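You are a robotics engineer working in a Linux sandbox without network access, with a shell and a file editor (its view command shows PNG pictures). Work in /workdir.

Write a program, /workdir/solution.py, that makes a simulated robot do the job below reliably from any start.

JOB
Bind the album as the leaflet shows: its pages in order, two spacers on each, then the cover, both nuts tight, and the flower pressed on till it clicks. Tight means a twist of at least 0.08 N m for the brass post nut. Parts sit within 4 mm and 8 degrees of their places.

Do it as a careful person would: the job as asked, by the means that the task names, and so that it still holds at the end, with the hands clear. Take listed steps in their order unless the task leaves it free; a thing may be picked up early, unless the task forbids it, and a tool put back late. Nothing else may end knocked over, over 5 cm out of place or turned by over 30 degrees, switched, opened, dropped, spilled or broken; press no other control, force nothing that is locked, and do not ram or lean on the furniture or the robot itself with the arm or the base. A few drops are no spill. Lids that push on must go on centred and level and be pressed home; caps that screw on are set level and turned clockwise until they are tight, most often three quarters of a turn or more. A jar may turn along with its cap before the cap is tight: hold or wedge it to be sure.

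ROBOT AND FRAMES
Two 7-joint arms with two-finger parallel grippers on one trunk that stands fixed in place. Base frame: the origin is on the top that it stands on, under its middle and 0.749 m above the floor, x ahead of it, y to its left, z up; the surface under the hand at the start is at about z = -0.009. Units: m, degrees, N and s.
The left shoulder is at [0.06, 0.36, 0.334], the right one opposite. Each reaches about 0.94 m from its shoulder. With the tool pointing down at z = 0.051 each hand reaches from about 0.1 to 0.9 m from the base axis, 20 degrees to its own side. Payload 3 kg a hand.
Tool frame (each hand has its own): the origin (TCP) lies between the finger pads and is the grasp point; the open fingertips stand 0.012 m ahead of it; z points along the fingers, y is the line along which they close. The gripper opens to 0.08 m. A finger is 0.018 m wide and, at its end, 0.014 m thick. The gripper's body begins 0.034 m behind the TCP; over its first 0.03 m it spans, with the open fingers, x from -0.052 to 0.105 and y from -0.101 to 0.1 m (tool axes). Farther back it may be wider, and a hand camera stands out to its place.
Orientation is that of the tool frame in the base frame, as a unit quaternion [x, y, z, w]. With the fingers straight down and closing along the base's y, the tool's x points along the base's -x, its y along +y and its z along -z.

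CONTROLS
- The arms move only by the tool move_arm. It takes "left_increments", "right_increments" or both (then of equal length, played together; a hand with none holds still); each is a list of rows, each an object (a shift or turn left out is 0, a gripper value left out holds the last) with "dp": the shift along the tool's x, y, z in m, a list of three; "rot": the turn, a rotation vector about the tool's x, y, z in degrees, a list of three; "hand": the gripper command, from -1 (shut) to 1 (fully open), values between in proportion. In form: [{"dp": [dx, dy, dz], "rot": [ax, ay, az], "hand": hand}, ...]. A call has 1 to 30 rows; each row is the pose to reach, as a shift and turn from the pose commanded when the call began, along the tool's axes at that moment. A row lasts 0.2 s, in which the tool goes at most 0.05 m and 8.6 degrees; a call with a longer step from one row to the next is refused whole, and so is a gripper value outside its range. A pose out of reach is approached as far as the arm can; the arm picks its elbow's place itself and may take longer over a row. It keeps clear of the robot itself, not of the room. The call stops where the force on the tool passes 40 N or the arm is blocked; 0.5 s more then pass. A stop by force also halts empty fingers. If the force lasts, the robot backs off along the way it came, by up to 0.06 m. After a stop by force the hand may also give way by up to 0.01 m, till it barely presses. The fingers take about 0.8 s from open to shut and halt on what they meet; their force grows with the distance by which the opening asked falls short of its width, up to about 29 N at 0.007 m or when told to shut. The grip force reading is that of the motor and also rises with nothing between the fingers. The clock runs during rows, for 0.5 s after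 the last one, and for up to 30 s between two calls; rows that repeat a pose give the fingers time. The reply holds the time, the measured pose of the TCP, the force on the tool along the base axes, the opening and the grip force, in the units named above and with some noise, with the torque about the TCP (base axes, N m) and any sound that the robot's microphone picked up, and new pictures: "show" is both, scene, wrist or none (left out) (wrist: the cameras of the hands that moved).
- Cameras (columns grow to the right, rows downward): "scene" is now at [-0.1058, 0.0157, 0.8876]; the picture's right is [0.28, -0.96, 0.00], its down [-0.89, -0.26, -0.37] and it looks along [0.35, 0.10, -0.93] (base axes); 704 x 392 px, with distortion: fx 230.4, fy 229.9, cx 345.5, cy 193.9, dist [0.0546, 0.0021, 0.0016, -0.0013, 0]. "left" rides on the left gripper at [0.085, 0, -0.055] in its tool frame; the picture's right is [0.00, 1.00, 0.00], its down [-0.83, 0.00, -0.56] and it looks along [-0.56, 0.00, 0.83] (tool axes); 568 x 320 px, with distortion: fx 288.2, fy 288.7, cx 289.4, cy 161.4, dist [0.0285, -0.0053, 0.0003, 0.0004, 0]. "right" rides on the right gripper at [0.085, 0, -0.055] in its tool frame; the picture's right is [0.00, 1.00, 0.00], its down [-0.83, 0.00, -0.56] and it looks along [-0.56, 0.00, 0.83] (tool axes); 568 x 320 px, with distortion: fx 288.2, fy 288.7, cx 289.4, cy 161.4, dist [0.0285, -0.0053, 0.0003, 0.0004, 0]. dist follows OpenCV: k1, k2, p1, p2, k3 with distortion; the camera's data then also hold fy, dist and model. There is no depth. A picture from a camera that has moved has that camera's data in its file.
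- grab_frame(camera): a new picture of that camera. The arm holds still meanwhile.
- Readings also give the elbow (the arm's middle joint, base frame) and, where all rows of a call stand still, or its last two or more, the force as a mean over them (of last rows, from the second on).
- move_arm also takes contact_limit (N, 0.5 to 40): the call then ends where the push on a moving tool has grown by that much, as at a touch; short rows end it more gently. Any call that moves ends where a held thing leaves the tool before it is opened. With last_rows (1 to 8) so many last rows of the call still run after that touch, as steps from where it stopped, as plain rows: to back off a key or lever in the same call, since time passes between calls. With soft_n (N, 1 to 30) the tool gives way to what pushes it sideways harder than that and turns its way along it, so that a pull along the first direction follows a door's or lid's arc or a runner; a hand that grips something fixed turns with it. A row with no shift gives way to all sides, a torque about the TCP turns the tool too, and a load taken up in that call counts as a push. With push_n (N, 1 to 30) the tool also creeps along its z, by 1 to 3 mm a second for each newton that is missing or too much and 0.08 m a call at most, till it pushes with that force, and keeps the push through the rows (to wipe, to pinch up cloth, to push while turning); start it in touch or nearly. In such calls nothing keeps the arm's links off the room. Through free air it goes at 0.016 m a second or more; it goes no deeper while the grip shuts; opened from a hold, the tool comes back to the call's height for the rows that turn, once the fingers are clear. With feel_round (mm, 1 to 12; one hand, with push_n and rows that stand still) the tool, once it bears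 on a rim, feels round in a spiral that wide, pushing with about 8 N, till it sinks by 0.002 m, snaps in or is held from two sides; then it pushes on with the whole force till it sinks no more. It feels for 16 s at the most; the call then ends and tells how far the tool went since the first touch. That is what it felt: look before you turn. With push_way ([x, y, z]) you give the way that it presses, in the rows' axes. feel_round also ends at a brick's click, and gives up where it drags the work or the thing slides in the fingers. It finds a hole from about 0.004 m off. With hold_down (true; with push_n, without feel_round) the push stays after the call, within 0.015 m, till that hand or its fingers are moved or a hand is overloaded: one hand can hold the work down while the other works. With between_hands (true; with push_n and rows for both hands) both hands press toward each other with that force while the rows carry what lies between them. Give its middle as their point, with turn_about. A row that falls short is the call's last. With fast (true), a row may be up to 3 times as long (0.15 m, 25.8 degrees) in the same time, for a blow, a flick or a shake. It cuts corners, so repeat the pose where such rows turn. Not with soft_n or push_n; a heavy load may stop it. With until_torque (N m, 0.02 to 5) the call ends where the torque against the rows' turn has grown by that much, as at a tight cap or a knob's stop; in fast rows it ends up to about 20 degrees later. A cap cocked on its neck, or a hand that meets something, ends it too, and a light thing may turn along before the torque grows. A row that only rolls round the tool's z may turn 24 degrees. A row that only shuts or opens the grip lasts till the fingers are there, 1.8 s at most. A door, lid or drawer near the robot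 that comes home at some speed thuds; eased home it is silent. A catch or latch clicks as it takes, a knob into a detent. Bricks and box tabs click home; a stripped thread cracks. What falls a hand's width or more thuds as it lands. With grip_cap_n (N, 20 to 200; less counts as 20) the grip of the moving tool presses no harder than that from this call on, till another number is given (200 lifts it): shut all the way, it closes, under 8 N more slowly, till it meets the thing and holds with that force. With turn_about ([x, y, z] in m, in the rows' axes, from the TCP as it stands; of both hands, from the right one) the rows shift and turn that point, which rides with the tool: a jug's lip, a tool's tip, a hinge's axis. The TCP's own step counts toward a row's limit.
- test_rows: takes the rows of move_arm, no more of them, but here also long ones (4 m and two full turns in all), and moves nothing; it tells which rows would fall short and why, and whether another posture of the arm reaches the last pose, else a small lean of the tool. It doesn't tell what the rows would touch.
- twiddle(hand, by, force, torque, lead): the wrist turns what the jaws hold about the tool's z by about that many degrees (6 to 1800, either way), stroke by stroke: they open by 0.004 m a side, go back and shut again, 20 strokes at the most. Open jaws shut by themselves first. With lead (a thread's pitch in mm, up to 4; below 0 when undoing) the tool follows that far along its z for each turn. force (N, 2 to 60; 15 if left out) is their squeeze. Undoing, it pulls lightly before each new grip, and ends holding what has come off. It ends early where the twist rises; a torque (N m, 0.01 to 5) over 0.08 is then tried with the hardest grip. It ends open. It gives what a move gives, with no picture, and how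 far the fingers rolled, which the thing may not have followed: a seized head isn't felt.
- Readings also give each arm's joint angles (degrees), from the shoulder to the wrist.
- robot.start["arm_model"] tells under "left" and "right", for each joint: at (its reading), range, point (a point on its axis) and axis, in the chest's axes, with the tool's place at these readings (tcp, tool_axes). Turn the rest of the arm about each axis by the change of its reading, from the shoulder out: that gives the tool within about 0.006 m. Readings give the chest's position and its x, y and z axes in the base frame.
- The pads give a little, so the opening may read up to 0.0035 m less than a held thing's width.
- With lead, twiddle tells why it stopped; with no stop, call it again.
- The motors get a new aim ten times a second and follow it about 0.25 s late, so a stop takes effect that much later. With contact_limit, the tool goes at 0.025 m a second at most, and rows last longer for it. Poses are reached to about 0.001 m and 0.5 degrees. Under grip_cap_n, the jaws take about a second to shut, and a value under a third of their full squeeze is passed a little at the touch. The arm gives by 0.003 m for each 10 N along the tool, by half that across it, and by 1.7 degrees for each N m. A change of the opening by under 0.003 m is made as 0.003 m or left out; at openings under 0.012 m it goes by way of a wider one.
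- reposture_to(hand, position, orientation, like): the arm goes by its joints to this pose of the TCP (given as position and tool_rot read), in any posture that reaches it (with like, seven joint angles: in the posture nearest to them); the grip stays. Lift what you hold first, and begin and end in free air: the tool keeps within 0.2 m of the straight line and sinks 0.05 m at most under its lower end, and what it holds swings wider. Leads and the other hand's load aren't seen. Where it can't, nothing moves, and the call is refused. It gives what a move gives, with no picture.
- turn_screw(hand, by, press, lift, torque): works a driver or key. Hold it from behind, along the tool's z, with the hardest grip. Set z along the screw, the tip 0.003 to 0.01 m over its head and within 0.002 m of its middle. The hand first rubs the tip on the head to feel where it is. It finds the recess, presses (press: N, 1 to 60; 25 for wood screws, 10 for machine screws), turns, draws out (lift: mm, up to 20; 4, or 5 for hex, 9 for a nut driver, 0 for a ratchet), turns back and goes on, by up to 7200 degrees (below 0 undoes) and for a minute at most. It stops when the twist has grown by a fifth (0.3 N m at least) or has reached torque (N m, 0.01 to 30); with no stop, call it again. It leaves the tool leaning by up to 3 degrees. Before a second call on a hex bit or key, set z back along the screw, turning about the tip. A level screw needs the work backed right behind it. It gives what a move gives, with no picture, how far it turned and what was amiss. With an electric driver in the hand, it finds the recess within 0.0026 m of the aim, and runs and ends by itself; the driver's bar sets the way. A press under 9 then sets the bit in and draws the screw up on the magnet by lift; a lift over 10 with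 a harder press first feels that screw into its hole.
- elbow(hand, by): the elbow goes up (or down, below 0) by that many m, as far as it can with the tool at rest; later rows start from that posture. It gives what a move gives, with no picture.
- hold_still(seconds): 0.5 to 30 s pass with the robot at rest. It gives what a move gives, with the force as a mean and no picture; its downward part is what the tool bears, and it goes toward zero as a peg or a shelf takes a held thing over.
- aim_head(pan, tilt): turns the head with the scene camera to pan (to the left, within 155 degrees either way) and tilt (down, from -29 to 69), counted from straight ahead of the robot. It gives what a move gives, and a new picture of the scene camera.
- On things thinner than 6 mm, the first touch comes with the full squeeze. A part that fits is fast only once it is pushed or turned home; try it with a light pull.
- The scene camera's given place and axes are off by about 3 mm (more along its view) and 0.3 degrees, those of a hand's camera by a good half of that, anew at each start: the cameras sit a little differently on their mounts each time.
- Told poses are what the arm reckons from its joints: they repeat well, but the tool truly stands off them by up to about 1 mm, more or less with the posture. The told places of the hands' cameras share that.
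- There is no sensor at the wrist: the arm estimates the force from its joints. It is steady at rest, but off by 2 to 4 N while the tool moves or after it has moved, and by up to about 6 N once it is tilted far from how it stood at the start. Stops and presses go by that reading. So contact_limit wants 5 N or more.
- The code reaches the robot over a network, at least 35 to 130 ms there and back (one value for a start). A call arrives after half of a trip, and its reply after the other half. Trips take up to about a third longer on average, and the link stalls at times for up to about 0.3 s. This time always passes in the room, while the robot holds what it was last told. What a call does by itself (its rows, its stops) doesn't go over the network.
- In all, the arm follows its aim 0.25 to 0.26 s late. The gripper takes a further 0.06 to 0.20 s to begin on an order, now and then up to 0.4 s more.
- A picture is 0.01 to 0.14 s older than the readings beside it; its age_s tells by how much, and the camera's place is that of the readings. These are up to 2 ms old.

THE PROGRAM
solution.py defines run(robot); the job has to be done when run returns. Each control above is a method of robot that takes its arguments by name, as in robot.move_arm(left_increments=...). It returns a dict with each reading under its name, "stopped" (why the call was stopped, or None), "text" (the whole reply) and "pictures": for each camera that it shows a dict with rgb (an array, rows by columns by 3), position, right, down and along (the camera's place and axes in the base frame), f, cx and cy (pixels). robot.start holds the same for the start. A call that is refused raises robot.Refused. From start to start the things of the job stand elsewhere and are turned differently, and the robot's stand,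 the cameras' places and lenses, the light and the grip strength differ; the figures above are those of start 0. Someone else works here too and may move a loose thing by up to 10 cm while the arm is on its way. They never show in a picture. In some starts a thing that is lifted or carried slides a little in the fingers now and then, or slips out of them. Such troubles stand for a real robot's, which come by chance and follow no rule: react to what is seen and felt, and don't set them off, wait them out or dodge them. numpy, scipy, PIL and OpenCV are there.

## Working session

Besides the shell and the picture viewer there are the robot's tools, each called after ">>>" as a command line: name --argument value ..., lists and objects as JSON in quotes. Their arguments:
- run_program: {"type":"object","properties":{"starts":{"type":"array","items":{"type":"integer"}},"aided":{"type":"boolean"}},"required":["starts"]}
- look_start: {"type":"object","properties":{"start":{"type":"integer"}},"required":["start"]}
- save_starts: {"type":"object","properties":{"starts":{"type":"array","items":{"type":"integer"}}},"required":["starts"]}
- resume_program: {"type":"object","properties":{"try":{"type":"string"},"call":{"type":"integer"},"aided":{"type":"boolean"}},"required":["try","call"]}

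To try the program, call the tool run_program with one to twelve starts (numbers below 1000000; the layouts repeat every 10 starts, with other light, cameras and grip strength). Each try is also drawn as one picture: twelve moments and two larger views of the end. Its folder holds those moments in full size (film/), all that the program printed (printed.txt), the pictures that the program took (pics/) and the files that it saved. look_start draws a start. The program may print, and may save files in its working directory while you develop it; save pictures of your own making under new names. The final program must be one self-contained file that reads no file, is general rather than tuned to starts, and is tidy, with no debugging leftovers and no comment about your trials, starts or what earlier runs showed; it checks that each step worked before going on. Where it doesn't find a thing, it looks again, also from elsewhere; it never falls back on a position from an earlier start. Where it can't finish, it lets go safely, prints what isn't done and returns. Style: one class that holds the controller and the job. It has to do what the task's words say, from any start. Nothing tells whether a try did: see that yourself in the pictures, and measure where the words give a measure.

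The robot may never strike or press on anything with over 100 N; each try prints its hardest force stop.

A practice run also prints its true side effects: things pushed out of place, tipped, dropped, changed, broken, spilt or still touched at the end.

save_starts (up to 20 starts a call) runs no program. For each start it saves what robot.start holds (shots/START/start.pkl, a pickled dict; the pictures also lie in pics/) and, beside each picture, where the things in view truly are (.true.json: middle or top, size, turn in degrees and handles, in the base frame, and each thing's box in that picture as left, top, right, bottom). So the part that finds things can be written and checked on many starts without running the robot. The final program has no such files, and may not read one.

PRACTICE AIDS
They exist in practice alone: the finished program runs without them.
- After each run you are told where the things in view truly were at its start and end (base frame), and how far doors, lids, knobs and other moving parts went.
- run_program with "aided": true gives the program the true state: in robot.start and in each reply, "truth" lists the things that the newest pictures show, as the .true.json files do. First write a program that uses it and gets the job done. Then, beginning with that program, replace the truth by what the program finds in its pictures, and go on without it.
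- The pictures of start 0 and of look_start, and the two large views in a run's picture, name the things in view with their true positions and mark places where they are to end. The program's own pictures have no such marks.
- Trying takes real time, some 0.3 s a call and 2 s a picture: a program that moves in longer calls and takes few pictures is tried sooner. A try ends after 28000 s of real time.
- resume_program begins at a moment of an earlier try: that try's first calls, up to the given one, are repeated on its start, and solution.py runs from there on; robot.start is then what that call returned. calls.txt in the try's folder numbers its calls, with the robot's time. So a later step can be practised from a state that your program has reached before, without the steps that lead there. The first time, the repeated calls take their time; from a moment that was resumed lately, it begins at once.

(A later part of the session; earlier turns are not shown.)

```bash
cd /workdir && cat src/c_vis.py
```

```text
# ---------------------------------------------------------------------------- outlines
# An outline has one row for each point: its place (3), the normal that points away from the
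# thing's colour (3), and how much lower the edge is seen where that side faces the camera.

def line_edge(start, end, normal, count, drop=0.0):
    return np.c_[np.linspace(start, end, count + 2)[1:-1], np.tile([*normal, drop], (count, 1))]


def box_edge(rectangle, z, drop=0.0, sense=1):
    x0, x1, y0, y1 = rectangle
    along, across = int((x1 - x0) / 0.004), int((y1 - y0) / 0.004)
    return np.vstack([line_edge((x0, y0, z), (x1, y0, z), (0, -sense, 0), along, drop),
                      line_edge((x0, y1, z), (x1, y1, z), (0, sense, 0), along, drop),
                      line_edge((x0, y0, z), (x0, y1, z), (-sense, 0, 0), across, drop),
                      line_edge((x1, y0, z), (x1, y1, z), (sense, 0, 0), across, drop)])


def round_edge(middle, radius, drop=0.0, sense=1, angles=range(0, 360, 12)):
    outward = rot_z(np.array(angles, float))[:, :, 0]
    return np.c_[middle + radius * outward, sense * outward, np.full(len(outward), drop)]


def outline_of(kind):
    long, wide, high = SIZE[kind]
    if part_of(kind) == 'flower':
        petals = [round_edge(rot_z(petal) @ (long / 2 - PETAL_RADIUS, 0, high), PETAL_RADIUS, high,
                             angles=range(petal - 60, petal + 61, 30)) for petal in range(0, 360, 60)]
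        heart = round_edge(up(high), HEART_RADIUS, sense=-1, angles=range(0, 360, 20))
        return np.vstack(petals if kind in UPTURNED else petals + [heart])
    if kind in ROUND:
        return round_edge(up(high), long / 2, high)
    edges = [box_edge((-long / 2, long / 2, -wide / 2, wide / 2), high, high)]
    if kind in SHEETS:
        edges += [round_edge(hole + up(high), HOLE_RADIUS, high, -1, range(0, 360, 30)) for hole in HOLES]
    if kind in PAGES:
        edges += [box_edge(PHOTO, high, sense=-1), box_edge(CAPTION, high, sense=-1)]
    return np.vstack(edges)


def outline_in(view, kind, pose):
    """The outline of a thing near this pose. That of a part on its edge depends on where it is seen from."""
    if kind not in EDGEWISE:
        return outline_of(kind)
    thick, wide, _ = SIZE[kind]
    if part_of(kind) == 'flower':  # only its upper rim is lit
        rim = box_edge((-thick / 2, thick / 2, -0.45 * wide, 0.45 * wide), 0)
        rim[:, 2] = 0.85 * wide - 1.4 * rim[:, 1] ** 2 / wide
        return rim
    ray = (view.position - on(pose, up(wide / 2))) @ axes_of(pose)
    radial = round_edge(up(0), 1)[:, :3] @ rot_y(90)
    axial = np.outer(-np.sign(ray[0] * radial @ ray), (1, 0, 0))
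    normals = np.cross(ray, np.cross(radial + axial, ray))
    return np.c_[(radial + up(1)) * wide / 2 + axial * thick / 2, normals / length(normals)[:, None], 0 * radial[:, 0]]


def leaflet_outline():
    wide, deep, high = LEAFLET
    side, foot, rise = np.array([wide / 2, 0, 0]), np.array([0, -deep / 2, 0]), np.array([0, LEAFLET_RUN, high])
    return np.vstack([line_edge(foot - side, foot + side, -rise / length(rise), 24),
                      line_edge(foot + rise - side, foot + rise + side, rise / length(rise), 24),
                      line_edge(foot - side, foot + rise - side, (-1, 0, 0), 18),
                      line_edge(foot + side, foot + rise + side, (1, 0, 0), 18)])


def fingertip_outline():
    """The far and the inner edge of each dark pad of the open gripper, in the tool frame."""
    return np.vstack([edge for side in (-1, 1) for edge in (
        line_edge((0.0085, 0.041 * side, 0.0095), (0.0085, 0.049 * side, 0.0095), (0.65, 0, 0.76), 6),
        line_edge((-0.0037, 0.04 * side, 0.0125), (-0.0057, 0.04 * side, 0.0095), (0, -side, 0), 6))])


def pin_outline(height, bearing):
    """A post or the stud from its tip down, for a camera that looks along the bearing."""
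    sides = [rot_z(bearing + turn)[:, 0] for turn in (-90, 90)]
    return np.vstack([line_edge(PIN_RADIUS * side - up(CHAMFER), PIN_RADIUS * side - up(height), side, 10)
                      for side in sides]
                     + [round_edge(-up(CHAMFER), PIN_RADIUS, angles=bearing + np.linspace(-70, 70, 14))])


# ---------------------------------------------------------------------------- pictures

CAMERA_PLACE = np.array([0.0852, 0, -0.0554])
CAMERA_AXES = np.array([(0, 1, 0), (-0.827, 0, -0.5622), (-0.5622, 0, 0.827)])
FINGER = np.array([(x, y, z) for x in (-0.011, 0.011)
                   for y, z in ((-0.001, 0.012), (0.015, 0.012), (-0.001, -0.01), (0.031, -0.026), (0.01, -0.034))])


def project(view, points):
    """The pixels of points; those far outside the field of view get (-1, -1)."""
    local = (np.asarray(points) - view.position).astype(np.float32) @ view.axes.T.astype(np.float32)
    depth = np.maximum(local[..., 2], 1e-3)
    x, y = local[..., 0] / depth, local[..., 1] / depth
    k1, k2, p1, p2, k3 = view.distortion
    r2 = np.minimum(x * x + y * y, 4)
    gain = 1 + r2 * (k1 + r2 * (k2 + r2 * k3))
    pixels = np.stack([view.f * (x * gain + 2 * p1 * x * y + p2 * (r2 + 2 * x * x)) + view.cx,
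                       view.fy * (y * gain + p1 * (r2 + 2 * y * y) + 2 * p2 * x * y) + view.cy], -1)
    return np.where((r2 < 4)[..., None], pixels, -1).astype(np.float32)


def sample(view, image, points):
    """The values of an image at a two-dimensional array of points; NaN where they aren't seen."""
    return cv2.remap(image, project(view, points), None, cv2.INTER_LINEAR, borderValue=(np.nan,) * 4)


def make_view(picture, gap=None, mount_error=(0, 0, 0), cast=1):
    """A picture as tones (log brightness, redness, yellowness, log brightness all around), with its camera.

    For a hand's camera, gap is the opening of the fingers, which are blanked out."""
    rgb = (cv2.GaussianBlur(np.asarray(picture['rgb'], np.float32), (0, 0), 0.6) + 6) / cast
    mean = rgb.mean(2, keepdims=True)
    around = cv2.medianBlur(np.minimum(mean, 255).astype(np.uint8), 151).astype(np.float32)
    view = SimpleNamespace(
        tones=np.dstack([np.log(mean), np.diff(WOOD - rgb / mean), np.log(around)]),
        position=np.array(picture['position'], float),
        axes=np.array([picture['right'], picture['down'], picture['along']], float),
        f=picture['f'], fy=picture.get('fy', picture['f']), cx=picture['cx'], cy=picture['cy'],
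        distortion=[float(k) for k in picture.get('dist', [0] * 5)])
    view.tool_axes = view.axes.T @ CAMERA_AXES
    view.tcp = view.position - view.tool_axes @ CAMERA_PLACE
    view.position = view.position + view.tool_axes @ mount_error
    for side in (-1, 1) if gap is not None else ():
        corners = view.tcp + ((FINGER + (0, gap / 2, 0)) * (1, side, 1)) @ view.tool_axes.T
        cv2.fillConvexPoly(view.tones, cv2.convexHull(project(view, corners).round().astype(int)), (np.nan,) * 3)
    return view


def likeness(tones, kind):
    """An image that is higher on a thing of this kind than around it."""
    (light, red, yellow, around), kind = np.moveaxis(tones, -1, 0), part_of(kind)
    if kind in COLOURS:
        a, b = (float(c) for c in COLOURS[kind] / np.sum(np.square(COLOURS[kind])))
        lost_red = np.clip(2 * (light - GLARE) + red + yellow / 2, 0, 0.2)  # at most, by overexposure
        yellow = yellow + 8 * np.maximum(light - GLARE - 0.1, 0) * np.maximum(yellow, 0)
        red = red + np.clip(a / b * yellow - red, 0, lost_red)
        return np.clip(a * red + b * yellow - np.abs(a * yellow - b * red), 0, 1)
    if kind == 'spacer':
        return 1.5 * np.minimum(red, 0.35) - light - 3 * np.maximum(np.abs(yellow) - 0.15, 0)
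    if kind == 'nut':
        return 2 * np.maximum(yellow, 0) + 3 * np.maximum(light - np.maximum(around, GLARE), 0)
    if kind in ('flower', 'leaflet'):
        return light - 3 * np.hypot(red + 0.08, yellow + 0.16)
    if kind == 'finger':
        return -np.exp(light) / 250
    return 0.7 * tones[..., :3]  # for things that shine or lie in deep shade: every change counts


def contrasts(view, image, outline, poses, reach):
    """For each pose and each point of an outline, the image just inside less the image just outside."""
    turn = axes_of(poses).transpose(0, 2, 1)
    points, normals = poses[:, None, :3] + outline[:, :3] @ turn, outline[:, 3:6] @ turn
    facing = np.sum(normals * (view.position - points), -1) > 0
    points = points - (facing * outline[:, 6])[..., None] * turn[:, None, 2]
    step = sample(view, image, points - reach * normals) - sample(view, image, points + reach * normals)
    return length(step) if image.ndim == 3 else step


def fit(views, kind, outline, pose, spread):
    """The pose near the given one at which the outline lies best on edges of that kind.

    Each view may have an outline of its own. Also gives the contrast that is found at each of their points."""
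    images = [likeness(view.tones, kind) for view in views]
    outlines = np.broadcast_to(outline, (len(views), *np.shape(outline)[-2:]))
    pixel = np.mean([length(pose[:3] - view.position) / view.f for view in views])

    def steps(poses, reach):
        return np.hstack([contrasts(*one, poses, reach) for one in zip(views, images, outlines)])

    dice = np.random.default_rng(0)
    lever = np.radians(length(outlines[..., :2]).max()) / 2
    scatter = np.diag(np.square(np.pad(spread, (0, 6 - len(spread)))))
    for _ in range(14):
        poses = dice.multivariate_normal(pose, scatter, 250, check_valid='ignore')
        doubt = np.max(np.sqrt(np.diag(scatter)) * (1, 1, 0.5, lever, lever, lever))
        edges = np.tanh(2 * steps(poses, np.clip(doubt, 1.2 * pixel, 8 * pixel)))
        usual = np.nansum(edges, 0) / np.maximum(np.isfinite(edges).sum(0), 1)
        score = np.where(np.isnan(edges), usual, edges).sum(1)
        best = poses[np.argsort(-score)[:25]]
        scatter = 0.7 * (best - pose).T @ (best - pose) / len(best) + 0.3 * scatter
        pose = best.mean(0)
    return pose, steps(pose[None], 2 * pixel)[0]


def support(steps, least):
    """The share of an outline's visible points that have an edge; nothing if most of it is hidden."""
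    seen = steps[~np.isnan(steps)]
    return np.mean(seen > least) if len(seen) > 0.3 * len(steps) else 0.0


def top_view(view, z, cell):
    """The plane at height z before the robot, as far as a camera sees it steeply: its points and their tones."""
    reach = 1.7 * (view.position[2] - z)
    steps = np.arange(-reach, reach, cell)
    points = np.stack(np.meshgrid(view.position[0] + steps, view.position[1] + steps, z), -1)[:, :, 0]
    tones = sample(view, view.tones, points)
    tones[(length(points[..., :2] - view.position[:2]) > reach) | (points[..., 0] < -0.1)] = np.nan
    x, y, wide, high = cv2.boundingRect(np.isfinite(tones[..., 0]).astype(np.uint8))
    return points[y:y + high + 1, x:x + wide + 1], tones[y:y + high + 1, x:x + wide + 1]


def peaks(image, apart, least, most):
    """Rows and columns of the highest local peaks of an image."""
    image = image.copy()
    for _ in range(most):
        _, value, _, (column, row) = cv2.minMaxLoc(image)
        if value < least:
            return
        yield row, column
        cv2.circle(image, (column, row), int(apart), least - 1, -1)


def sheet_stencil(kind, yaw, cell, half):
    """Weights that add up to 1 on a sheet's colour and to -1 where it can't be."""
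    steps = np.arange(-half, half + 1) * cell
    x, y, _ = np.moveaxis(np.stack(np.meshgrid(steps, steps, 0), -1)[:, :, 0] @ rot_z(yaw), -1, 0)

    def within(x0, x1, y0, y1, rim=0.0):
        return (x > x0 - rim) & (x < x1 + rim) & (y > y0 - rim) & (y < y1 + rim)

    long, wide, _ = SIZE[kind]
    border = (-long / 2, long / 2, -wide / 2, wide / 2)
    coloured, plain = within(*border), [within(*border, 0.009) & ~within(*border)]
    if kind in PAGES:
        plain.append(within(*CAPTION) | within(*CHIP))
        coloured &= ~within(*PHOTO)
    elif kind == 'cover':
        plain.append(within(*LABEL))
    coloured &= ~plain[-1]
    return (coloured / coloured.sum() - np.mean([part / part.sum() for part in plain], 0)).astype(np.float32)


def find_sheets(view, kinds, z):
    """Yields (kind, pose, score) for the sheets of these kinds that seem to lie at height z."""
    cell, half, room = 0.003, 31, 50
    points, tones = top_view(view, z + SIZE['cover'][2], cell)
    for kind in kinds:
        image = np.pad(np.nan_to_num(np.clip(3 * likeness(tones, kind) - 0.3, 0, 1), nan=0.2), room,
                       constant_values=0.2)
        for row, column in peaks(cv2.blur(image, (25, 25))[room:-room, room:-room], 25, 0.22, 5):
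            patch = image[row:row + 2 * room + 1, column:column + 2 * room + 1]
            matches = {yaw: cv2.minMaxLoc(cv2.matchTemplate(patch, sheet_stencil(kind, yaw, cell, half), cv2.TM_CCORR))
                       for yaw in range(-180, 180, 6)}
            yaw = max(matches, key=lambda turn: matches[turn][1])
            _, match, _, corner = matches[yaw]
            if match < 0.3:
                continue
            rough = level(np.r_[points[row, column, :2] + (np.array(corner) + half - room) * cell, z], yaw)
            pose, score = judge(view, kind, rough)
            yield kind, pose, np.sqrt(match) * score ** 2


def locate(views, kind, rough, doubt, height_doubt=0.0):
    """Fits the outline of a thing whose tilt is known."""
    turn = 5 if kind in EDGEWISE else {'spacer': 0, 'nut': 0, 'flower': 15}.get(part_of(kind), 2.5)
    return fit(views, kind, [outline_in(view, kind, rough) for view in views], rough, (doubt, doubt, height_doubt, turn))


def ring_tone(view, pose, radius):
    """The usual tone on a ring around a pose."""
    tones = sample(view, view.tones, on(pose, round_edge(up(0), radius)[None, :, :3]))[0]
    return np.nanmedian(tones, 0) if np.isfinite(tones).any() else tones[0]


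def judge(view, kind, rough, doubt=0.002, any_face=False):
    """The pose of a thing near a rough one, and how much it looks like its kind there (0 to 1)."""
    pose, steps = locate([view], kind, rough, doubt)
    if part_of(kind) not in SMALL_PARTS or not support(steps, 0.1):
        return pose, support(steps, 0.1)
    _, wide, high = SIZE[kind]
    middle, radius = (raised(pose, high / 2), 0.2 * wide) if kind in EDGEWISE else (raised(pose, high), 0.33 * wide)
    light, red, yellow, around = face = ring_tone(view, middle, radius)
    coloured = {'spacer': -0.1 < red < 0.6 and -0.3 < yellow < 0.25 and light < max(4.9, around - 0.3),
                'nut': (-0.4 if light > GLARE else -0.2) < red < 0.7 and likeness(face, 'nut') > 0.3,
                'flower': -0.25 < red < 0.15 and -0.35 < yellow < 0.05}[part_of(kind)]
    spot = ring_tone(view, middle, 0.001) - face  # a hole, nothing, or the flower's heart
    marked = any_face or {'spacer': spot[0] < 0.5, 'nut': all(abs(spot - (0.05, 0, 0.02, 0)) < 0.15),
                          'flower': spot[2] > 0.12}.get(kind, True)
    return pose, (coloured and marked) * support(steps, max(0.12, 0.3 * np.nanmedian(steps)))


def find_small_parts(view, z, possible, any_face):
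    """Yields (kind, pose, score) for the small parts that seem to lie at height z, where that is possible."""
    cell = 0.002
    points, tones = top_view(view, z + 0.005, cell)
    for kind in SMALL_PARTS:
        image = likeness(tones, kind)
        image = np.nan_to_num(image, nan=np.nanmedian(image))
        radius = SIZE[kind][0] / 2 / cell
        blurred = cv2.GaussianBlur(image, (0, 0), radius / 2.5)
        around = [np.roll(blurred, np.round(2 * radius * rot_z(turn)[:2, 0]).astype(int), (0, 1))
                  for turn in range(0, 360, 30)]
        for row, column in peaks(blurred - np.sort(around, 0)[-2], 2 * radius, 0.12, 40):
            rough = level(np.r_[points[row, column, :2], z])
            if possible(rough[:3]):
                yield kind, *judge(view, kind, rough, any_face=any_face)


def merged(found):
    """One thing for each group of sightings at the same place, the surest first."""
    things = []
    for kind, pose, score in sorted((one for one in found if one[2] > 0.35), key=lambda one: -one[2]):
        same = [thing for thing in things if thing.kind == kind and length((thing.pose - pose)[:2]) < 0.8 * SIZE[kind][1]]
        if same:
            same[0].score += score
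        else:
            things.append(SimpleNamespace(kind=kind, pose=pose, score=score))
    return sorted(things, key=lambda thing: -thing.score)


def nearest_views(views, kind, pose):
    """The four nearest views that show most of a thing, steeply enough and if possible out of the glare."""
    points = on(pose, outline_of(part_of(kind))[:, :3] * (1 if kind in SHEETS else 2))
    middle = points.mean(0)
    good = [view for view in views if np.isfinite(sample(view, view.tones, points[None])).mean() > 0.9
            and length((view.position - middle)[:2]) < 1.7 * (view.position - middle)[2]]
    good = [view for view in good if np.nanmean(sample(view, view.tones, points[None])[..., 3]) < WHITE] or good
    return sorted(good, key=lambda view: length(view.position - middle))[:4]


def agreement(views, kind, rough):
    """The pose of a thing by the nearest views that show it, and how well they all bear it out."""
    views = nearest_views(views, kind, rough)
    if not views:
        return rough, 0.0
    if kind in SHEETS:
        pose, steps = fit(views, kind, outline_of(kind), rough, (0.004, 0.004, 0.006, 2, 5, 5))
        return pose, support(steps, 0.1)
    pose, _ = locate(views, kind, rough, 0.001, 0.001 * (len(views) > 1))
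    doubts = 0.15 * (len(views) == 1) + 0.3 * max(0.7 - sharpness(views, kind, pose), 0)
    return pose, np.mean([judge(view, kind, pose, 0.0007)[1] for view in views]) - doubts


def sharpness(views, kind, pose):
    """How exactly the outline of a thing lies on edges in the nearest views (up to 1)."""
    edges = [contrasts(view, likeness(view.tones, kind), outline_in(view, kind, pose), pose[None],
                       length(pose[:3] - view.position) / view.f) for view in nearest_views(views, kind, pose)]
    return np.nanmean(np.tanh(2 * np.array(edges or [0.0])))


def lie_of(views, part, rough, score):
    """The kind and the pose of a small part that may have tipped over; score is how upright it looks."""
    close, edgewise, upturned = nearest_views(views, part, rough), f'edgewise {part}', f'upturned {part}'
    flat = upturned if upturned in UPTURNED and agreement(views, upturned, rough)[1] > score + 0.3 else part
    options = [(kind, locate(close, kind, turned(rough, turn), 0.002, 0.002)[0])
               for kind, turns in ((flat, [0]), (edgewise, range(0, 180, 30))) for turn in turns if close]
    return max(options, key=lambda one: sharpness(views, *one) - 0.12 * (one[0] == edgewise), default=(part, rough))


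def find_pins(views, rough, tips, height):
    """The pose at which posts or the stud, with their tips at these points of it, are seen."""
    outlines = [np.vstack([pin_outline(height, heading(on(rough, tip) - view.position) - rough[3]) + np.pad(tip, (0, 4))
                           for tip in tips]) for view in views]
    pose, steps = fit(views, 'any', outlines, rough, (0.0015, 0.0015, 0.001, len(tips) - 1))
    if support(steps, 0.1) < 0.6:
        raise RuntimeError('the pin that it goes on is not in view')
    return pose


def find_leaflet(overview, views, board):
    """The pose of the leaflet, which stands somewhere behind the board."""
    outline, found = leaflet_outline(), []
    for place in itertools.product((-0.075, -0.025, 0.025, 0.075), (0.23, 0.27), [0]):
        rough, _ = fit([overview], 'leaflet', outline, shifted(board, place), (0.015, 0.02, 0, 3))
        pose, steps = fit(views, 'leaflet', outline, rough, (0.006, 0.006, 0, 1))
        found.append((support(steps[~np.isnan(steps)], 0.1), pose))
    score, pose = max(found, key=lambda one: one[0])
    if score < 0.6:
        raise RuntimeError('the leaflet is not in view')
    return pose


def mount_error_of(pictures):
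    """How far a hand's camera sits from its told place, in tool axes, by the open fingers in its pictures."""
    errors = []
    for view in map(make_view, pictures):
        outline = fingertip_outline()
        outline[:, :3], outline[:, 3:6] = outline[:, :3] @ view.tool_axes.T, outline[:, 3:6] @ view.tool_axes.T
        pose, _ = fit([view], 'finger', outline, level(view.tcp), (0.002, 0.002, 0.002))
        errors.append((view.tcp - pose[:3]) @ view.tool_axes)
    return np.median(errors, 0)


def cast_of(pictures):
    """The colour cast of a camera, by pictures that show mostly the table, where they aren't overexposed."""
    rgb = np.array([picture['rgb'] for picture in pictures], np.float32)
    rgb = rgb[rgb.max(-1) < 250] + 6
    return np.median(rgb / rgb.mean(-1, keepdims=True), 0) / WOOD
```

```bash
cd /workdir && cat src/d_arm.py src/e_hold.py
```

```text
# ---------------------------------------------------------------------------- the arms
# The figures are those of the right arm; the left one is its mirror image.

HANDS = ('left', 'right')
OTHER = {'left': 'right', 'right': 'left'}
MIRROR = {'left': np.diag([1.0, -1.0, 1.0]), 'right': np.eye(3)}
FOOT, SHOULDER = np.array([0.06, -0.36, 0]), np.array([0.06, -0.36, 0.334])
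UPPER_ARM, FOREARM, WRIST = np.array([(0.0825, 0, 0.316), (-0.0825, 0, 0.384), (-0.088, 0, 0.207)])
JOINT_ENDS = np.array([(-164, 164), (-99, 99), (-164, 164), (30, 174), (-164, 164), (-33, 130), (-209, 119)])
FINGERTIP, FINGER_HALF_WIDTH, PALM, FULL_GAP = 0.012, 0.009, 0.034, 0.08

# Balls that cover the arm: link, middle in the link's frame, radius. Link 7 is the tool.
BALLS = np.array(
    [(0, 0, 0, .01, .072), (0, 0, 0, .055, .066), (0, 0, 0, .1, .06), (0, -.06, 0, .07, .06),
     (0, -.09, .03, .02, .065), (0, -.09, -.03, .02, .065), (0, 0, .065, -.005, .032), (0, 0, -.065, -.005, .032),
     (1, 0, 0, -.19, .057), (1, 0, 0, -.15, .057), (1, 0, -.015, -.115, .057), (1, 0, -.05, -.06, .052),
     (1, 0, -.075, 0, .056), (1, 0, -.025, 0, .057),
     (2, 0, .025, 0, .057), (2, 0, .075, 0, .056), (2, 0, .05, .06, .052), (2, 0, .012, .12, .057),
     (2, 0, 0, .17, .057),
     (3, 0, 0, .216, .057), (3, .015, .015, .256, .052), (3, .0825, .06, .316, .052), (3, .0825, .02, .316, .052),
     (4, 0, -.02, 0, .052), (4, 0, -.06, 0, .052), (4, -.0825, 0, .095, .056), (4, -.07, -.015, .06, .052),
     (5, 0, 0, -.22, .054), (5, 0, .05, -.18, .04), (5, 0, .075, -.13, .032), (5, 0, .085, -.085, .034),
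     (5, 0, .09, -.045, .037), (5, 0, .08, 0, .05), (5, 0, .035, 0, .05), (5, 0, -.005, 0, .05),
     (6, -.088, 0, -.035, .047), (6, -.088, 0, .01, .047), (7, 0, 0, -.16, .046), (7, 0, 0, -.13, .046),
     (7, .09, 0, -.064, .025), (7, .06, 0, -.09, .015), (7, -.028, 0, -.065, .026), (7, 0, -.065, -.125, .028)]
    + [(7, 0, y, z, r) for y in (-.077, -.04, 0, .04, .077) for z, r in ((-.058, .025), (-.088, .028))]
    + [(7, 0, side * y, z, r) for side in (-1, 1) for y, z, r in ((.021, 0, .013), (.03, -.025, .016))])
LINK, RADIUS = BALLS[:, 0].astype(int), BALLS[:, 4]
SWINGING = (LINK >= 3) & ((LINK < 7) | (BALLS[:, 3] < -PALM))  # all that sweeps the room, but for the fingers
FEET = [block(level(MIRROR[hand] @ FOOT - up(0.02)), (0.15, 0.15, 0.4), 0.075) for hand in HANDS]
PLATE_CORNERS = [MIRROR[hand] @ FOOT + rot_z(bearing) @ (radius, 0, 0)  # of the square plates under the feet
                 for hand in HANDS for bearing in (-45, 45) for radius in (0.11, 0.121)]
PILLARS = [up(0)] + [MIRROR[hand] @ FOOT for hand in HANDS]
MAST = [block(level((0, 0, -0.01)), (0.108, 0.108, 0.065), 0.054),
        block(level((-0.045, 0, 0.05)), (0.17, 0.07, 0.07)),
        block(np.array([-0.025, 0, 0.12, 0, -7, 0]), (0.05, 0.05, 0.68)),
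        block(level((-0.12, 0, 0.78)), (0.2, 0.2, 0.2))]


def tool_axes(yaw, lean=0.0):
    """Fingers down with the camera looking along yaw; leaning turns the camera to look more steeply."""
    return rot_z(yaw) @ rot_y(180 + lean)


def turn_between(start, end):
    """The rotation vector from one orientation to another, about the first one's axes."""
    return Rotation.from_matrix(np.swapaxes(start, -1, -2) @ end).as_rotvec(degrees=True)


def link_frames(hand, joints):
    """Origins and axes of the foot, the six links and the tool, for each row of joint angles."""
    joints = np.atleast_2d(joints)
    axes = [rot_z(np.zeros(len(joints)))]
    for number in range(7):
        axes.append(axes[-1] @ (rot_y if number % 2 else rot_z)(joints[:, number]))
    shoulder = axes[0] @ SHOULDER
    elbow = shoulder + axes[3] @ UPPER_ARM
    wrist = elbow + axes[4] @ FOREARM
    origins = [axes[0] @ FOOT, shoulder, shoulder, shoulder, elbow, wrist, wrist, wrist + axes[6] @ WRIST]
    return np.stack(origins, 1) @ MIRROR[hand], MIRROR[hand] @ np.stack(axes, 1) @ MIRROR[hand]


def ball_middles(hand, joints):
    origins, axes = link_frames(hand, joints)
    return origins[:, LINK] + np.einsum('nkij,kj->nki', axes[:, LINK], BALLS[:, 1:4] @ MIRROR[hand])


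def least_gap(balls, some, other_balls, others):
    """For each posture, the least distance between two sets of balls."""
    first, second = balls[:, some], other_balls[:, others].transpose(0, 2, 1)
    squares = np.sum(first ** 2, 2, keepdims=True) + np.sum(second ** 2, 1, keepdims=True) - 2 * first @ second
    return (np.sqrt(np.abs(squares)) - RADIUS[some, None] - RADIUS[others]).min((1, 2))


def joint_room(joints):
    """How far the joint that is nearest to an end is from it."""
    return np.minimum(joints - JOINT_ENDS[:, 0], JOINT_ENDS[:, 1] - joints).min(-1)


def awkwardness(joints):
    """A cost for a swung elbow, a stretched arm and joints near their ends."""
    return (np.abs(joints[..., 2]) / 100 + (joints[..., 2] / 55) ** 4 + np.abs(joints[..., 4]) / 30
            + np.maximum(0, 65 - joints[..., 3]) / 20 + np.maximum(0, 7 - joint_room(joints)) / 2)


def postures(hand, position, axes):
    """Joint angles that reach a pose of the tool, the least awkward first."""
    position, axes = MIRROR[hand] @ position, MIRROR[hand] @ axes @ MIRROR[hand]
    plain = heading(position - SHOULDER) - heading(np.cross(axes[:, 1], up(1)))
    q7 = np.arange(JOINT_ENDS[6, 0] - 1, JOINT_ENDS[6, 1], 3.0) + plain % 3
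    frame6 = axes @ rot_z(-q7)
    reach = position - frame6 @ WRIST - SHOULDER
    upper, fore = length(UPPER_ARM), length(FOREARM)
    found = []
    with np.errstate(invalid='ignore'):
        q4 = np.degrees(np.arccos((length(reach) ** 2 - upper ** 2 - fore ** 2) / (2 * upper * fore))
                        + np.arctan2(UPPER_ARM[0], UPPER_ARM[2]) - np.arctan2(FOREARM[0], FOREARM[2]))
        reach4, reach6 = rot_y(-q4) @ UPPER_ARM + FOREARM, np.einsum('nji,nj->ni', frame6, reach)
        for wrist_side, shoulder_side in itertools.product((1, -1), repeat=2):
            q6 = np.degrees(wrist_side * np.arccos(reach4[:, 2] / np.hypot(reach6[:, 0], reach6[:, 2]))
                            - np.arctan2(reach6[:, 0], reach6[:, 2]))
            q5 = wrap(heading(reach4.T) - heading(np.einsum('nij,nj->in', rot_y(q6), reach6)))
            frame3 = frame6 @ rot_y(-q6) @ rot_z(-q5) @ rot_y(-q4)
            q1 = heading(shoulder_side * frame3[:, :, 2].T)
            q2 = shoulder_side * np.degrees(np.arccos(frame3[:, 2, 2]))
            q3 = heading(shoulder_side * (frame3[:, 2] * (-1, 1, 1)).T)
            found.append(np.stack([q1, q2, q3, q4, q5, wrap(q6), q7], 1))
    found = np.vstack(found)
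    found = found[joint_room(found) > 1.5]
    return found[np.argsort(awkwardness(found))]


def follow(hand, joints, position, axes):
    """Where these postures go when rows take the tool to a nearby pose: by the least joint motion."""
    for _ in range(3):
        origins, frames = link_frames(hand, joints)
        hinges = np.stack([frames[:, k + 1, :, 1] if k % 2 else MIRROR[hand][1, 1] * frames[:, k + 1, :, 2]
                           for k in range(7)], 1)
        jacobian = np.dstack([np.cross(hinges, origins[:, 7:] - origins[:, 1:]), hinges])
        error = np.c_[position - origins[:, 7], Rotation.from_matrix(axes @ frames[:, 7].transpose(0, 2, 1)).as_rotvec()]
        joints = joints + np.degrees(np.einsum('ni,nij->nj', error, np.linalg.pinv(jacobian)))
    return joints


def ring_posture(hand, inward, radius, height, lean=0.0):
    """The plain posture with the tool at this bearing and distance from the arm's own foot."""
    yaw = inward * MIRROR[hand][1, 1]
    return postures(hand, MIRROR[hand] @ FOOT + rot_z(yaw) @ (radius, 0, height), tool_axes(yaw, lean))[0]


def stepping_stones(hand, ends):
    """Postures that may serve on the way between these two: plain ones, and others close to either end."""
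    origins, axes = link_frames(hand, ends)
    bearings = heading((origins[:, 7] @ MIRROR[hand] - FOOT).T)
    rings = [ring_posture(hand, 0, radius, height) for radius in (0.35, 0.45) for height in (0.17, 0.34)]
    stones = [np.r_[q1, ring[1:6], q7] for q1 in (*np.linspace(*bearings, 3), -20, 20)
              for ring in rings for q7 in ends[:, 6]]
    for end, position, turn, bearing in zip(ends, origins[:, 7], axes[:, 7], bearings):
        for shift in (up(0.08), *(rot_z(np.arange(0, 360, 60)) @ (0.08, 0, 0.04))):
            near = follow(hand, end[None], position + shift, turn)[0]
            halfway = (near + np.r_[bearing, rings[2][1:6], near[6]]) / 2
            stones += [near, follow(hand, halfway[None], position + 1.5 * shift, link_frames(hand, halfway)[1][0, 7])[0]]
    return np.array([stone for stone in stones if joint_room(stone) > 3])


# ---------------------------------------------------------------------------- holding things

# For each kind: its width between the fingers, and the turn after which they fit on it again.
GRIPS = {'pink': (0.025, 90), 'yellow': (0.028, 36), 'green': (0.028, 60), 'blue': (0.027, 30),
         'orange': (0.023, 90), 'cover': (0.018, 180), 'spacer': (0.016, 15), 'nut': (0.022, 15),
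         'flower': (0.025, 60)}
GRIPS.update({kind: GRIPS[part_of(kind)] for kind in UPTURNED})
GRIPS.update({kind: (GRIPS[part_of(kind)][0] + 0.0015, 30) for kind in EDGEWISE})
TIP_ROOM = 0.0015  # under the fingertips while they hold a thing
SIDE_ROOM = 0.005  # between each open finger and the thing
CLOSE = 0.03  # the height over its goal from which the tool goes down slowly
# The corners of the gripper's body that come down when it leans.
HEELS = np.array([(x, y, -0.0465) for x in (-0.052, 0.1) for y in (-0.024, -0.012, 0, 0.012, 0.024)])


def make_hold(hand, kind, turn=0, lean=0, ahead=0.0, aside=0):
    """A way to hold a thing; grip is its pose from the TCP of a tool that has this lean and no yaw.

    With aside (-1 or 1) the hand comes wide open, and one finger sweeps the thing to the middle."""
    corner = tool_axes(0, abs(lean)) @ (-FINGER_HALF_WIDTH, 0, FINGERTIP)  # the lowest one of a finger
    lowest = min(corner[2], *HEELS @ tool_axes(0, lean)[2])
    room = TIP_ROOM if lean < 50 else TIP_ROOM / 3
    gap = GRIPS[kind][0] + 2 * SIDE_ROOM
    place = (min(corner[0], 0) + ahead, aside * (FULL_GAP - gap) / 2, lowest - room) - rot_z(turn) @ handle_of(kind)
    return SimpleNamespace(hand=hand, kind=kind, turn=turn, lean=lean, ahead=ahead, room=room,
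                           gap=FULL_GAP if aside else gap, grip=level(place, turn))


def tool_for(hold, pose):
    """The tool's position and axes that put the held thing at this pose."""
    turn = axes_of(pose) @ axes_of(hold.grip).T
    return pose[:3] - turn @ hold.grip[:3], turn @ tool_axes(0, hold.lean)


def withdrawn(position, axes, rise=CLOSE):
    """Where the tool is when it has risen from a place: steeply at first, then back along the fingers."""
    return position + up(rise) + axes[:, 2] / axes[2, 2] * (1, 1, 0) * (rise - 0.65 * min(rise, CLOSE))


def finger_points(gap):
    """The corners of both fingers and the points halfway between them, in the tool frame."""
    one = FINGER[np.array(np.triu_indices(len(FINGER)))].mean(0) + (0, gap / 2, 0)
    return np.vstack([one, one * (1, -1, 1)])
```

```bash
cd /workdir && sed -n 1,400p src/f_job.py
```

```text
# ---------------------------------------------------------------------------- the job

HOVER = 0.115  # height of the TCP over the table before it goes down to a thing
PARKED = ring_posture('right', -60, 0.36, 0.38)
# From where a hand looks over the table (bearing, radius, height, lean), and how that changes with setbacks.
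SURVEY = np.array([(inward, 0.35, 0.36, 8) for inward in (-45, 10, 60)]
                  + [(inward, 0.27, 0.36, 32) for inward in (55, 0, -60)])
SURVEY_SHIFT = np.array([-8, 0.02, 0, 0])
# How a thing may be taken: the lean, how far ahead of the pads' middle it then sits, and the side that it is swept from.
STANCES = ([(lean, 0, 0) for lean in (0, 15, -15, -25, 28, 38, 46, 52, 55)]
           + [(52, 0, -1), (52, 0, 1), (57, 0.002, 0), (10, -0.007, 0), (-10, 0.007, 0)])
TIPPING_LEANS = (-30, 52)  # taken with the first and laid down with the second, a part makes a quarter turn
# Room that an arm keeps from itself, from the other arm and from the furniture.
WIDE_BERTH, CLOSE_BERTH = np.array([0.055, 0.05, 0.025]), np.array([0.028, 0.04, 0.004])
# Where a hole is tried in turn until it takes its pin.
SEARCH = [rot_z(turn) @ (radius, 0, 0) for radius, step in ((0, 360), (0.0016, 60), (0.003, 36))
          for turn in range(0, 360, step)]
# The turns against the board in which a part may be put on.
SEAT_TURNS = {**dict.fromkeys(SHEETS, (0,)), **dict.fromkeys(('spacer', 'nut'), (0, -25, 25, 180, 155, 205)),
              'flower': (-90, 90)}
TOUCH, PRESS = 7, 30  # N
GIVE = 0.0004  # by which a hand backs off after a touch
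PAD_GIVE = 0.0015  # by which the opening reads less than a held thing's width
TIGHT, THREAD_PITCH = 0.14, 0.9  # N m, mm
SURE = 0.88  # the score from which a sighted thing is taken for real
TRIES = 10


class AlbumBinder:
    """Drives the robot and binds the album. A step that goes wrong raises RuntimeError and is tried again."""

    def __init__(self, robot):
        self.robot = robot
        self.reading = robot.start
        self.flaws = {}  # the mount error and the colour cast of each hand's camera
        self.table = 0.0
        self.touches = []  # heights at which the fingers have felt the table
        self.board = None  # its pose, at the height of the table
        self.pile = BOARD_FACE  # height of the album's topmost face
        self.room = list(MAST)
        self.steps = list(binding_steps())
        self.done = 0
        self.things = []  # the loose parts
        self.first_look = None  # its views, and where the sheets and the small parts lay in them
        self.hold = None
        self.clicked = False
        self.setbacks = 0  # in the present step
        self.in_doubt = False  # whether a part may be elsewhere than listed
        self.brought = False  # whether the present step's part has been on its way to the album
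        self.misses = []  # poses from which nothing could be taken
        self.dice = np.random.default_rng(0)

    # ------------------------------------------------------------------------ readings and plain moves

    def joints(self, hand):
        return np.array(self.reading[f'{hand}_joint angles'], float)

    def tool(self, hand):
        return (np.array(self.reading[f'{hand}_position'], float),
                Rotation.from_quat(self.reading[f'{hand}_tool_rot']).as_matrix())

    def gap(self, hand):
        return self.reading[f'{hand}_finger_gap']

    def picture(self, camera):
        return self.robot.grab_frame(camera=camera)['pictures'][camera]

    def look(self, hand):
        return make_view(self.picture(hand), self.gap(hand), *self.flaws[hand])

    def look_twice(self, hand):
        """A view from a step to the roomier side, and one from where the hand is."""
        position, axes = self.tool(hand)
        sides = position + np.outer((-0.05, 0.05), axes[:, 1])
        joints = follow(hand, np.tile(self.joints(hand), (2, 1)), sides, axes)
        room = np.c_[self.spare_room(hand, joints, self.room) - CLOSE_BERTH, joint_room(joints) / 200].min(1)
        self.glide(hand, sides[room.argmax()], axes)
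        aside = self.look(hand)
        self.glide(hand, position, axes)
        return [aside, self.look(hand)]

    def command(self, control, **arguments):
        """Calls a control of the robot and tells why it stopped early, if it did."""
        self.reading = getattr(self.robot, control)(**arguments)
        stopped = self.reading['stopped']
        self.clicked |= any(sound in str(self.reading.get('heard')) for sound in ('snap', 'click'))
        if self.hold and ('left the' in (stopped or '') or self.gap(self.hold.hand) < 0.004):
            kind, self.hold = self.hold.kind, None
            raise RuntimeError(f'the {kind} slipped out of the fingers')
        return stopped

    def glide(self, hand, position, axes=None, step=0.025, **options):
        """Moves the tool in a straight line, in rows of about this length."""
        start, start_axes = self.tool(hand)
        shift = (position - start) @ start_axes
        turn = np.zeros(3) if axes is None else turn_between(start_axes, axes)
        count = int(np.clip(np.ceil(max(length(shift) / step, length(turn) / 6)), 1, 30))
        rows = [{'dp': (share * shift).tolist(), 'rot': (share * turn).tolist()}
                for share in np.arange(1, count + 1) / count]
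        return self.command('move_arm', **{f'{hand}_increments': rows}, **options)

    def carry(self, pose, **options):
        return self.glide(self.hold.hand, *tool_for(self.hold, pose), **options)

    def reach(self, hand, position, axes, **options):
        """Glides where a foot of the robot may be in the way: the tool goes round it and may stay a little short."""
        foot = min(PILLARS, key=lambda pillar: length(pillar - position))
        for _ in range(8):
            stopped = self.glide(hand, position, axes, **options)
            if stopped or 'out of reach' not in self.reading['text']:
                return stopped
            back = self.tool(hand)[0] + rot_z(heading(position - foot)) @ (0.002, 0, 0)
            self.glide(hand, back)
            position = max(position, np.r_[back[:2], position[2]], key=lambda point: length(point - foot))
        return 'out of reach'

    def set_gap(self, hand, gap):
        self.command('move_arm', **{f'{hand}_increments': [{'hand': float(2 * gap / FULL_GAP - 1)}]})

    def open_for(self, hold):
        self.set_gap(hold.hand, hold.gap)

    def hover_over(self, position, axes):
        return withdrawn(position, axes, self.table + HOVER - position[2])

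    def rise(self, hand):
        position, axes = self.tool(hand)
        hover = self.hover_over(position, axes)
        if hover[2] > position[2] + CLOSE and length((hover - position)[:2]) > 0.005:
            self.reach(hand, withdrawn(position, axes), axes, step=0.01)
        if hover[2] > position[2] + 0.005:
            self.reach(hand, hover, axes, step=0.02)

    def approach(self, hold, pose):
        position, axes = tool_for(hold, pose)
        self.reach(hold.hand, withdrawn(position, axes), axes)

    def let_go(self):
        hold, self.hold = self.hold, None
        self.open_for(hold)
        self.rise(hold.hand)

    # ------------------------------------------------------------------------ ways for the arms

    def solids(self):
        """The furniture, the table and the album as far as it is bound."""
        if self.board is None:
            return self.room
        return self.room + [block(raised(self.board, -0.1), (3, 3, 0.096))] + self.album(HANDLE_HEIGHT)

    def album(self, headroom=0.0):
        """The solids of the jig, the posts and the pile of sheets."""
        parts = JIG_RAILS + [(hole, (0.008, 0.008, POST_TOP)) for hole in HOLES]
        parts.append((up(0), (*SIZE['board'][:2], self.pile + headroom)))
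        return [block(shifted(self.board, place), size) for place, size in parts]

    def ground(self, point):
        """The height of what is under a point: the album, the jig or the table."""
        heights = self.table + np.array([JIG[2], self.pile])
        solid = distance_to(self.album(), [(*point[:2], height) for height in heights]) < 0.001
        return max(heights[solid], default=self.table)

    def spare_room(self, hand, joints, solids, other_joints=PARKED):
        """For each posture, the distance of the arm from itself, from the other arm and from the solids."""
        balls, others = ball_middles(hand, joints), ball_middles(OTHER[hand], other_joints)
        return np.c_[least_gap(balls, SWINGING & (LINK >= 5), balls, LINK <= 2),
                     least_gap(balls, SWINGING, others, LINK >= 0),
                     (distance_to(solids, balls[:, SWINGING]) - RADIUS[SWINGING]).min(1)]

    def room_on_the_way(self, hand, joints):
        """The same beyond the wide berth, and that of the fingers with what they hold."""
        points = finger_points(self.gap(hand))
        if self.hold and self.hold.hand == hand:
            points = np.vstack([points, on(self.hold.grip, underside(self.hold.kind)) @ tool_axes(0, self.hold.lean)])
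        origins, axes = link_frames(hand, joints)
        points = origins[:, 7:] + points @ axes[:, 7].transpose(0, 2, 1)
        free = np.minimum(distance_to(self.solids() + FEET, points), points[..., 2] - self.table - 0.03)
        spare = self.spare_room(hand, joints, self.solids(), self.joints(OTHER[hand]))
        return np.c_[spare - WIDE_BERTH, free.min(1) - 0.02]

    def route(self, hand, goal):
        """The postures through which an arm gets to the goal, by straight moves of its joints."""
        ends = np.array([self.joints(hand), goal])
        least = np.minimum(0, self.room_on_the_way(hand, ends).min(0)) - 0.004
        nodes = np.vstack([ends, stepping_stones(hand, ends)])
        nodes = nodes[(self.room_on_the_way(hand, nodes) > least).all(1)]
        effort = 40 + length((nodes[:, None] - nodes) * (1, 1, 1, 1, 0.5, 0.5, 0.3))
        effort *= 1 + self.setbacks * self.dice.random(effort.shape)

        def is_free(first, last):
            joints = np.linspace(first, last, 3 + int(np.abs(last - first).max() / 3))
            way = link_frames(hand, joints)[0][:, 7]
            return (length(way - np.linspace(way[0], way[-1], len(way))).max() < 0.17
                    and way[:, 2].min() > min(way[0, 2], way[-1, 2]) - 0.04
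                    and (self.room_on_the_way(hand, joints) > least).all())

        queue, reached = [(0, 0, [0])], set()
        while queue:
            _, cost, path = heapq.heappop(queue)
            if path[-1] in reached or len(path) > 1 and not is_free(*nodes[path[-2:]]):
                continue
            if path[-1] == 1:
                return nodes[path[1:]]
            reached.add(path[-1])
            for node in set(range(len(nodes))) - reached:
                further = cost + effort[path[-1], node]
                heapq.heappush(queue, (further + (node != 1) * effort[node, 1], further, path + [node]))
        raise RuntimeError(f'the {hand} arm has no free way')

    def swing(self, hand, joints, short=False):
        """Moves an arm to a posture by its joints. A refused swing is made in short parts, and those by rows."""
        position, axes = (part[0, 7] for part in link_frames(hand, joints))
        try:
            stopped = self.command('reposture_to', hand=hand, position=position.tolist(), like=joints.tolist(),
                                   orientation=Rotation.from_matrix(axes).as_quat().tolist())
        except self.robot.Refused:
            stopped = (self.glide(hand, position, axes) if short else
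                       any(self.swing(hand, part, True) for part in np.linspace(self.joints(hand), joints, 9)[1:]))
        return stopped or length(self.tool(hand)[0] - position) > 0.02

    def travel(self, hand, goal):
        """Takes an arm to a posture through free air."""
        if np.abs(goal - self.joints(hand)).max() > 3 and any(self.swing(hand, one) for one in self.route(hand, goal)):
            raise RuntimeError(f'the {hand} arm was stopped on its way')

    def park(self, hand):
        self.travel(hand, PARKED)

    def go_to(self, way):
        self.park(OTHER[way.hold.hand])
        self.travel(way.hold.hand, way.joints)

    def way_to(self, hold, pose, neighbours=None):
        """The posture from which the hand gets down to a thing at this pose, with its cost; None if there is none.

        Without neighbours to keep the fingers clear of, the pose is one on the album."""
        position, axes = tool_for(hold, pose)
        free, solids = 0.02, self.room
        if neighbours is not None:
            gaps = np.arange(hold.gap, GRIPS[hold.kind][0], -0.025)
            corners = position + np.vstack([HEELS, *map(finger_points, gaps)]) @ axes.T
            free, solids = min(free, distance_to(neighbours, corners).min()), self.solids()
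        if free < 0.002:
            return None
        hover = self.hover_over(position, axes)
        above = postures(hold.hand, hover, axes)[:60]
        above = above[(self.spare_room(hold.hand, above, solids) > WIDE_BERTH).all(1)] if len(above) else above
        below, cost = above, awkwardness(above) + 100 * (0.02 - free)
        stages = [(point, axes) for point in (*np.linspace(hover, withdrawn(position, axes), 3)[1:],
                                              position - up(hold.room))]
        if hold.kind == 'nut' and neighbours is None:
            stages += [(position, axes @ rot_z(turn)) for turn in (25, 50, 75)]
        for stage in stages:
            if not len(above):
                return None
            below = follow(hold.hand, below, *stage)
            spare = self.spare_room(hold.hand, below, solids) - CLOSE_BERTH
            cost = cost + 30 * np.maximum(0.02 - spare.min(1), 0) + 300 * np.maximum(0.015 - spare[:, :2].min(1), 0)
            good = (spare > 0).all(1) & (joint_room(below) > 1.5)
            above, below, cost = above[good], below[good], cost[good]
        if not len(above):
            return None
        return SimpleNamespace(hold=hold, pose=pose, joints=above[cost.argmin()], cost=cost.min())

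    def parts(self):
        """The kinds and poses of the loose parts and of those that were put on the album last."""
        return ([(thing.kind, thing.pose) for thing in self.things]
                + [(kind, shifted(self.board, place)) for _, kind, place in self.steps[:self.done][-3:]])

    def neighbours(self, kind, pose):
        """The solids around a thing that lies at this pose, but for those that it lies on."""
        solids = self.album() + [solid for other, place in self.parts() if 0 < length((place - pose)[:2]) < 0.2
                                 for solid in blocks_of(other, place)]
        return self.room + [solid for solid in solids if distance_to([solid], on(pose, handle_of(kind))) > 0.004]

    def ways_to_take(self, kind, pose, holds):
        neighbours = self.neighbours(kind, pose)
        turns = range(0, 360, GRIPS[kind][1]) if kind in ROUND else (0,)
        return [way for hold in holds for turn in turns if (way := self.way_to(hold, turned(pose, turn), neighbours))]

    # ------------------------------------------------------------------------ finding things

    def unfold(self):
        """Takes both hands from where they start up to their parking places."""
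        for hand in HANDS:
            x, y, z = self.tool(hand)[0]
            self.glide(hand, np.array([x, y, max(z, 0.33)]), step=0.04)
            self.glide(hand, np.array([min(x, 0.44), y, 0.36]), step=0.04)
        for hand in sorted(HANDS, key=lambda side: abs(self.joints(side)[0])):
            self.travel(hand, np.r_[0, PARKED[1:]])
            self.park(hand)

    def survey(self):
        """Looks over the table with both hands and lists the loose parts."""
        views = []
        for hand in HANDS:
            self.rise(hand)
            self.park(hand)
        for hand in HANDS:
            self.set_gap(hand, FULL_GAP)
            pictures = []
            for stop in SURVEY + self.setbacks // 2 * SURVEY_SHIFT:
                self.travel(hand, ring_posture(hand, *stop))
                pictures.append(self.picture(hand))
            self.park(hand)
            self.flaws[hand] = mount_error_of(pictures), cast_of(pictures)
            views += [make_view(picture, FULL_GAP, *self.flaws[hand]) for picture in pictures]
        if self.board is None:
            self.find_workplace(views)
        self.things, self.in_doubt = [], False
        self.list_sheets(views)
        self.list_small_parts(views)
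        self.first_look = self.first_look or SimpleNamespace(
            views=views, sheets={thing.kind: thing.pose for thing in self.things if thing.kind in SHEETS},
            places=[thing.pose for thing in self.things if thing.kind in SMALL_PARTS],
            complete=[kind for kind in SMALL_PARTS if len(self.likely(kind)) == self.needed(kind)])

    def needed(self, kind):
        return sum(step[1] == part_of(kind) for step in self.steps[self.done:])

    def missing(self, kind):
        """How many more loose parts of a kind are needed than are listed."""
        return self.needed(kind) - sum(part_of(thing.kind) == part_of(kind) for thing in self.things)

    def keep(self, views, found, least):
        """Lists as many of the sighted things as are missing: those that the views agree on best."""
        def enter(thing, bar):
            if thing.score > bar and self.missing(thing.kind) and (thing.kind in SHEETS or self.is_vacant(thing.pose)):
                self.things.append(thing)

        things = []
        for sighting in found:
            if self.missing(sighting.kind):
                kind, pose, score = self.appraise(views, sighting.kind, sighting.pose)
                score -= 0.06 * sum(length((pose - miss)[:2]) < 0.01 for miss in self.misses)
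                score -= 0.2 * (kind in EDGEWISE and pose[2] < self.ground(pose) - 0.005)  # too flat
                if kind not in SHEETS or on(pose, underside(kind))[:, 2].max() < self.table + 0.006:
                    pose = level(np.r_[pose[:2], self.ground(pose)], pose[3])
                things.append(SimpleNamespace(kind=kind, pose=pose, score=score))
                enter(things[-1], 0.99 + self.is_on_sheet(pose))
        for thing in sorted(things, key=lambda one: 0.1 * self.is_on_sheet(one.pose) - one.score):
            enter(thing, least)

    def is_on_sheet(self, place):
        sheets = [block(thing.pose, SIZE[thing.kind]) for thing in self.things if thing.kind in SHEETS]
        return distance_to(sheets, place[:3]) < 0.002

    def is_vacant(self, pose):
        """Whether a small part can lie here, where nothing else is known to be."""
        taken = np.vstack([on(self.board, HOLES)] + [on(place, handle_of(kind)) for kind, place in self.parts()])
        return length((taken - pose[:3])[:, :2]).min() > 0.009 and distance_to(MAST, pose[:3]) > 0.004

    def appraise(self, views, part, rough):
        """The kind, pose and score of a sighting. After the first look, a small part counts as far as it is new."""
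        upright, score = agreement(views, part, rough)
        if part in SHEETS or not self.first_look:
            return part, upright, score
        kind, pose = lie_of(views, part, rough, score)
        if kind == part:
            return part, upright, score - max(self.former_sharpness(part, upright) - 0.3, 0)
        pose, score = agreement(views, kind, pose)
        news = sharpness(views, kind, pose) - self.former_sharpness(kind, pose)
        return kind, pose, score * min(0.98, news / (0.85 if part == 'spacer' else 0.55))

    def former_sharpness(self, kind, pose):
        """How much a spot that was bare at the first look was like this part then. A sheet takes its print along."""
        first = self.first_look
        bare = part_of(kind) in first.complete
        for sheet, now in self.parts():
            if sheet in first.sheets and distance_to([block(now, SIZE[sheet])], pose[:3]) < 0.012:
                pose = turned(shifted(first.sheets[sheet], (pose - now)[:3] @ axes_of(now)), pose[3] - now[3])
                bare = True
                break
        bare &= all(length((place - pose)[:2]) > 0.015 for place in first.places)
        return max(sharpness(first.views, kind, pose), 0) if bare else 0

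    def list_sheets(self, views):
        """Looks for the sheets on the table, and for those that aren't there on top of other things."""
        for height in (0, 0.025, 0.05, 0.07):
            kinds = [kind for kind in SHEETS if self.missing(kind)]
            found = merged(one for view in views if kinds for one in find_sheets(view, kinds, self.table + height))
            self.keep(views, [thing for thing in found if thing.kind != 'cover' or self.done
                              or length((thing.pose - self.board)[:2]) > 0.03], 0.6)

    def list_small_parts(self, views):
        """Looks for the small parts on the table and, after the first look, on top of other things too."""
        def possible(point):
            return (0 < distance_to(FEET, point) < 0.68 and point[2] == self.ground(point)
                    and distance_to(self.room, point + up(0.004)) > 0.001 and (later or not self.is_on_sheet(point)))

        later = self.first_look is not None
        found = [one for height in ((0, JIG[2], self.pile) if later else (0,)) for view in views
                 for one in find_small_parts(view, self.table + height, possible, later)]
        self.keep(views, merged(one for one in found if one[2] > 0.7 or later and one[0] == 'flower'),
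                  0.7 - 0.03 * self.setbacks)

    def find_workplace(self, views):
        """Finds the table's height, the board in its jig and the leaflet, and sets the bounds of the work."""
        pages = merged(one for view in views for one in find_sheets(view, PAGES, self.table))
        if not pages:
```

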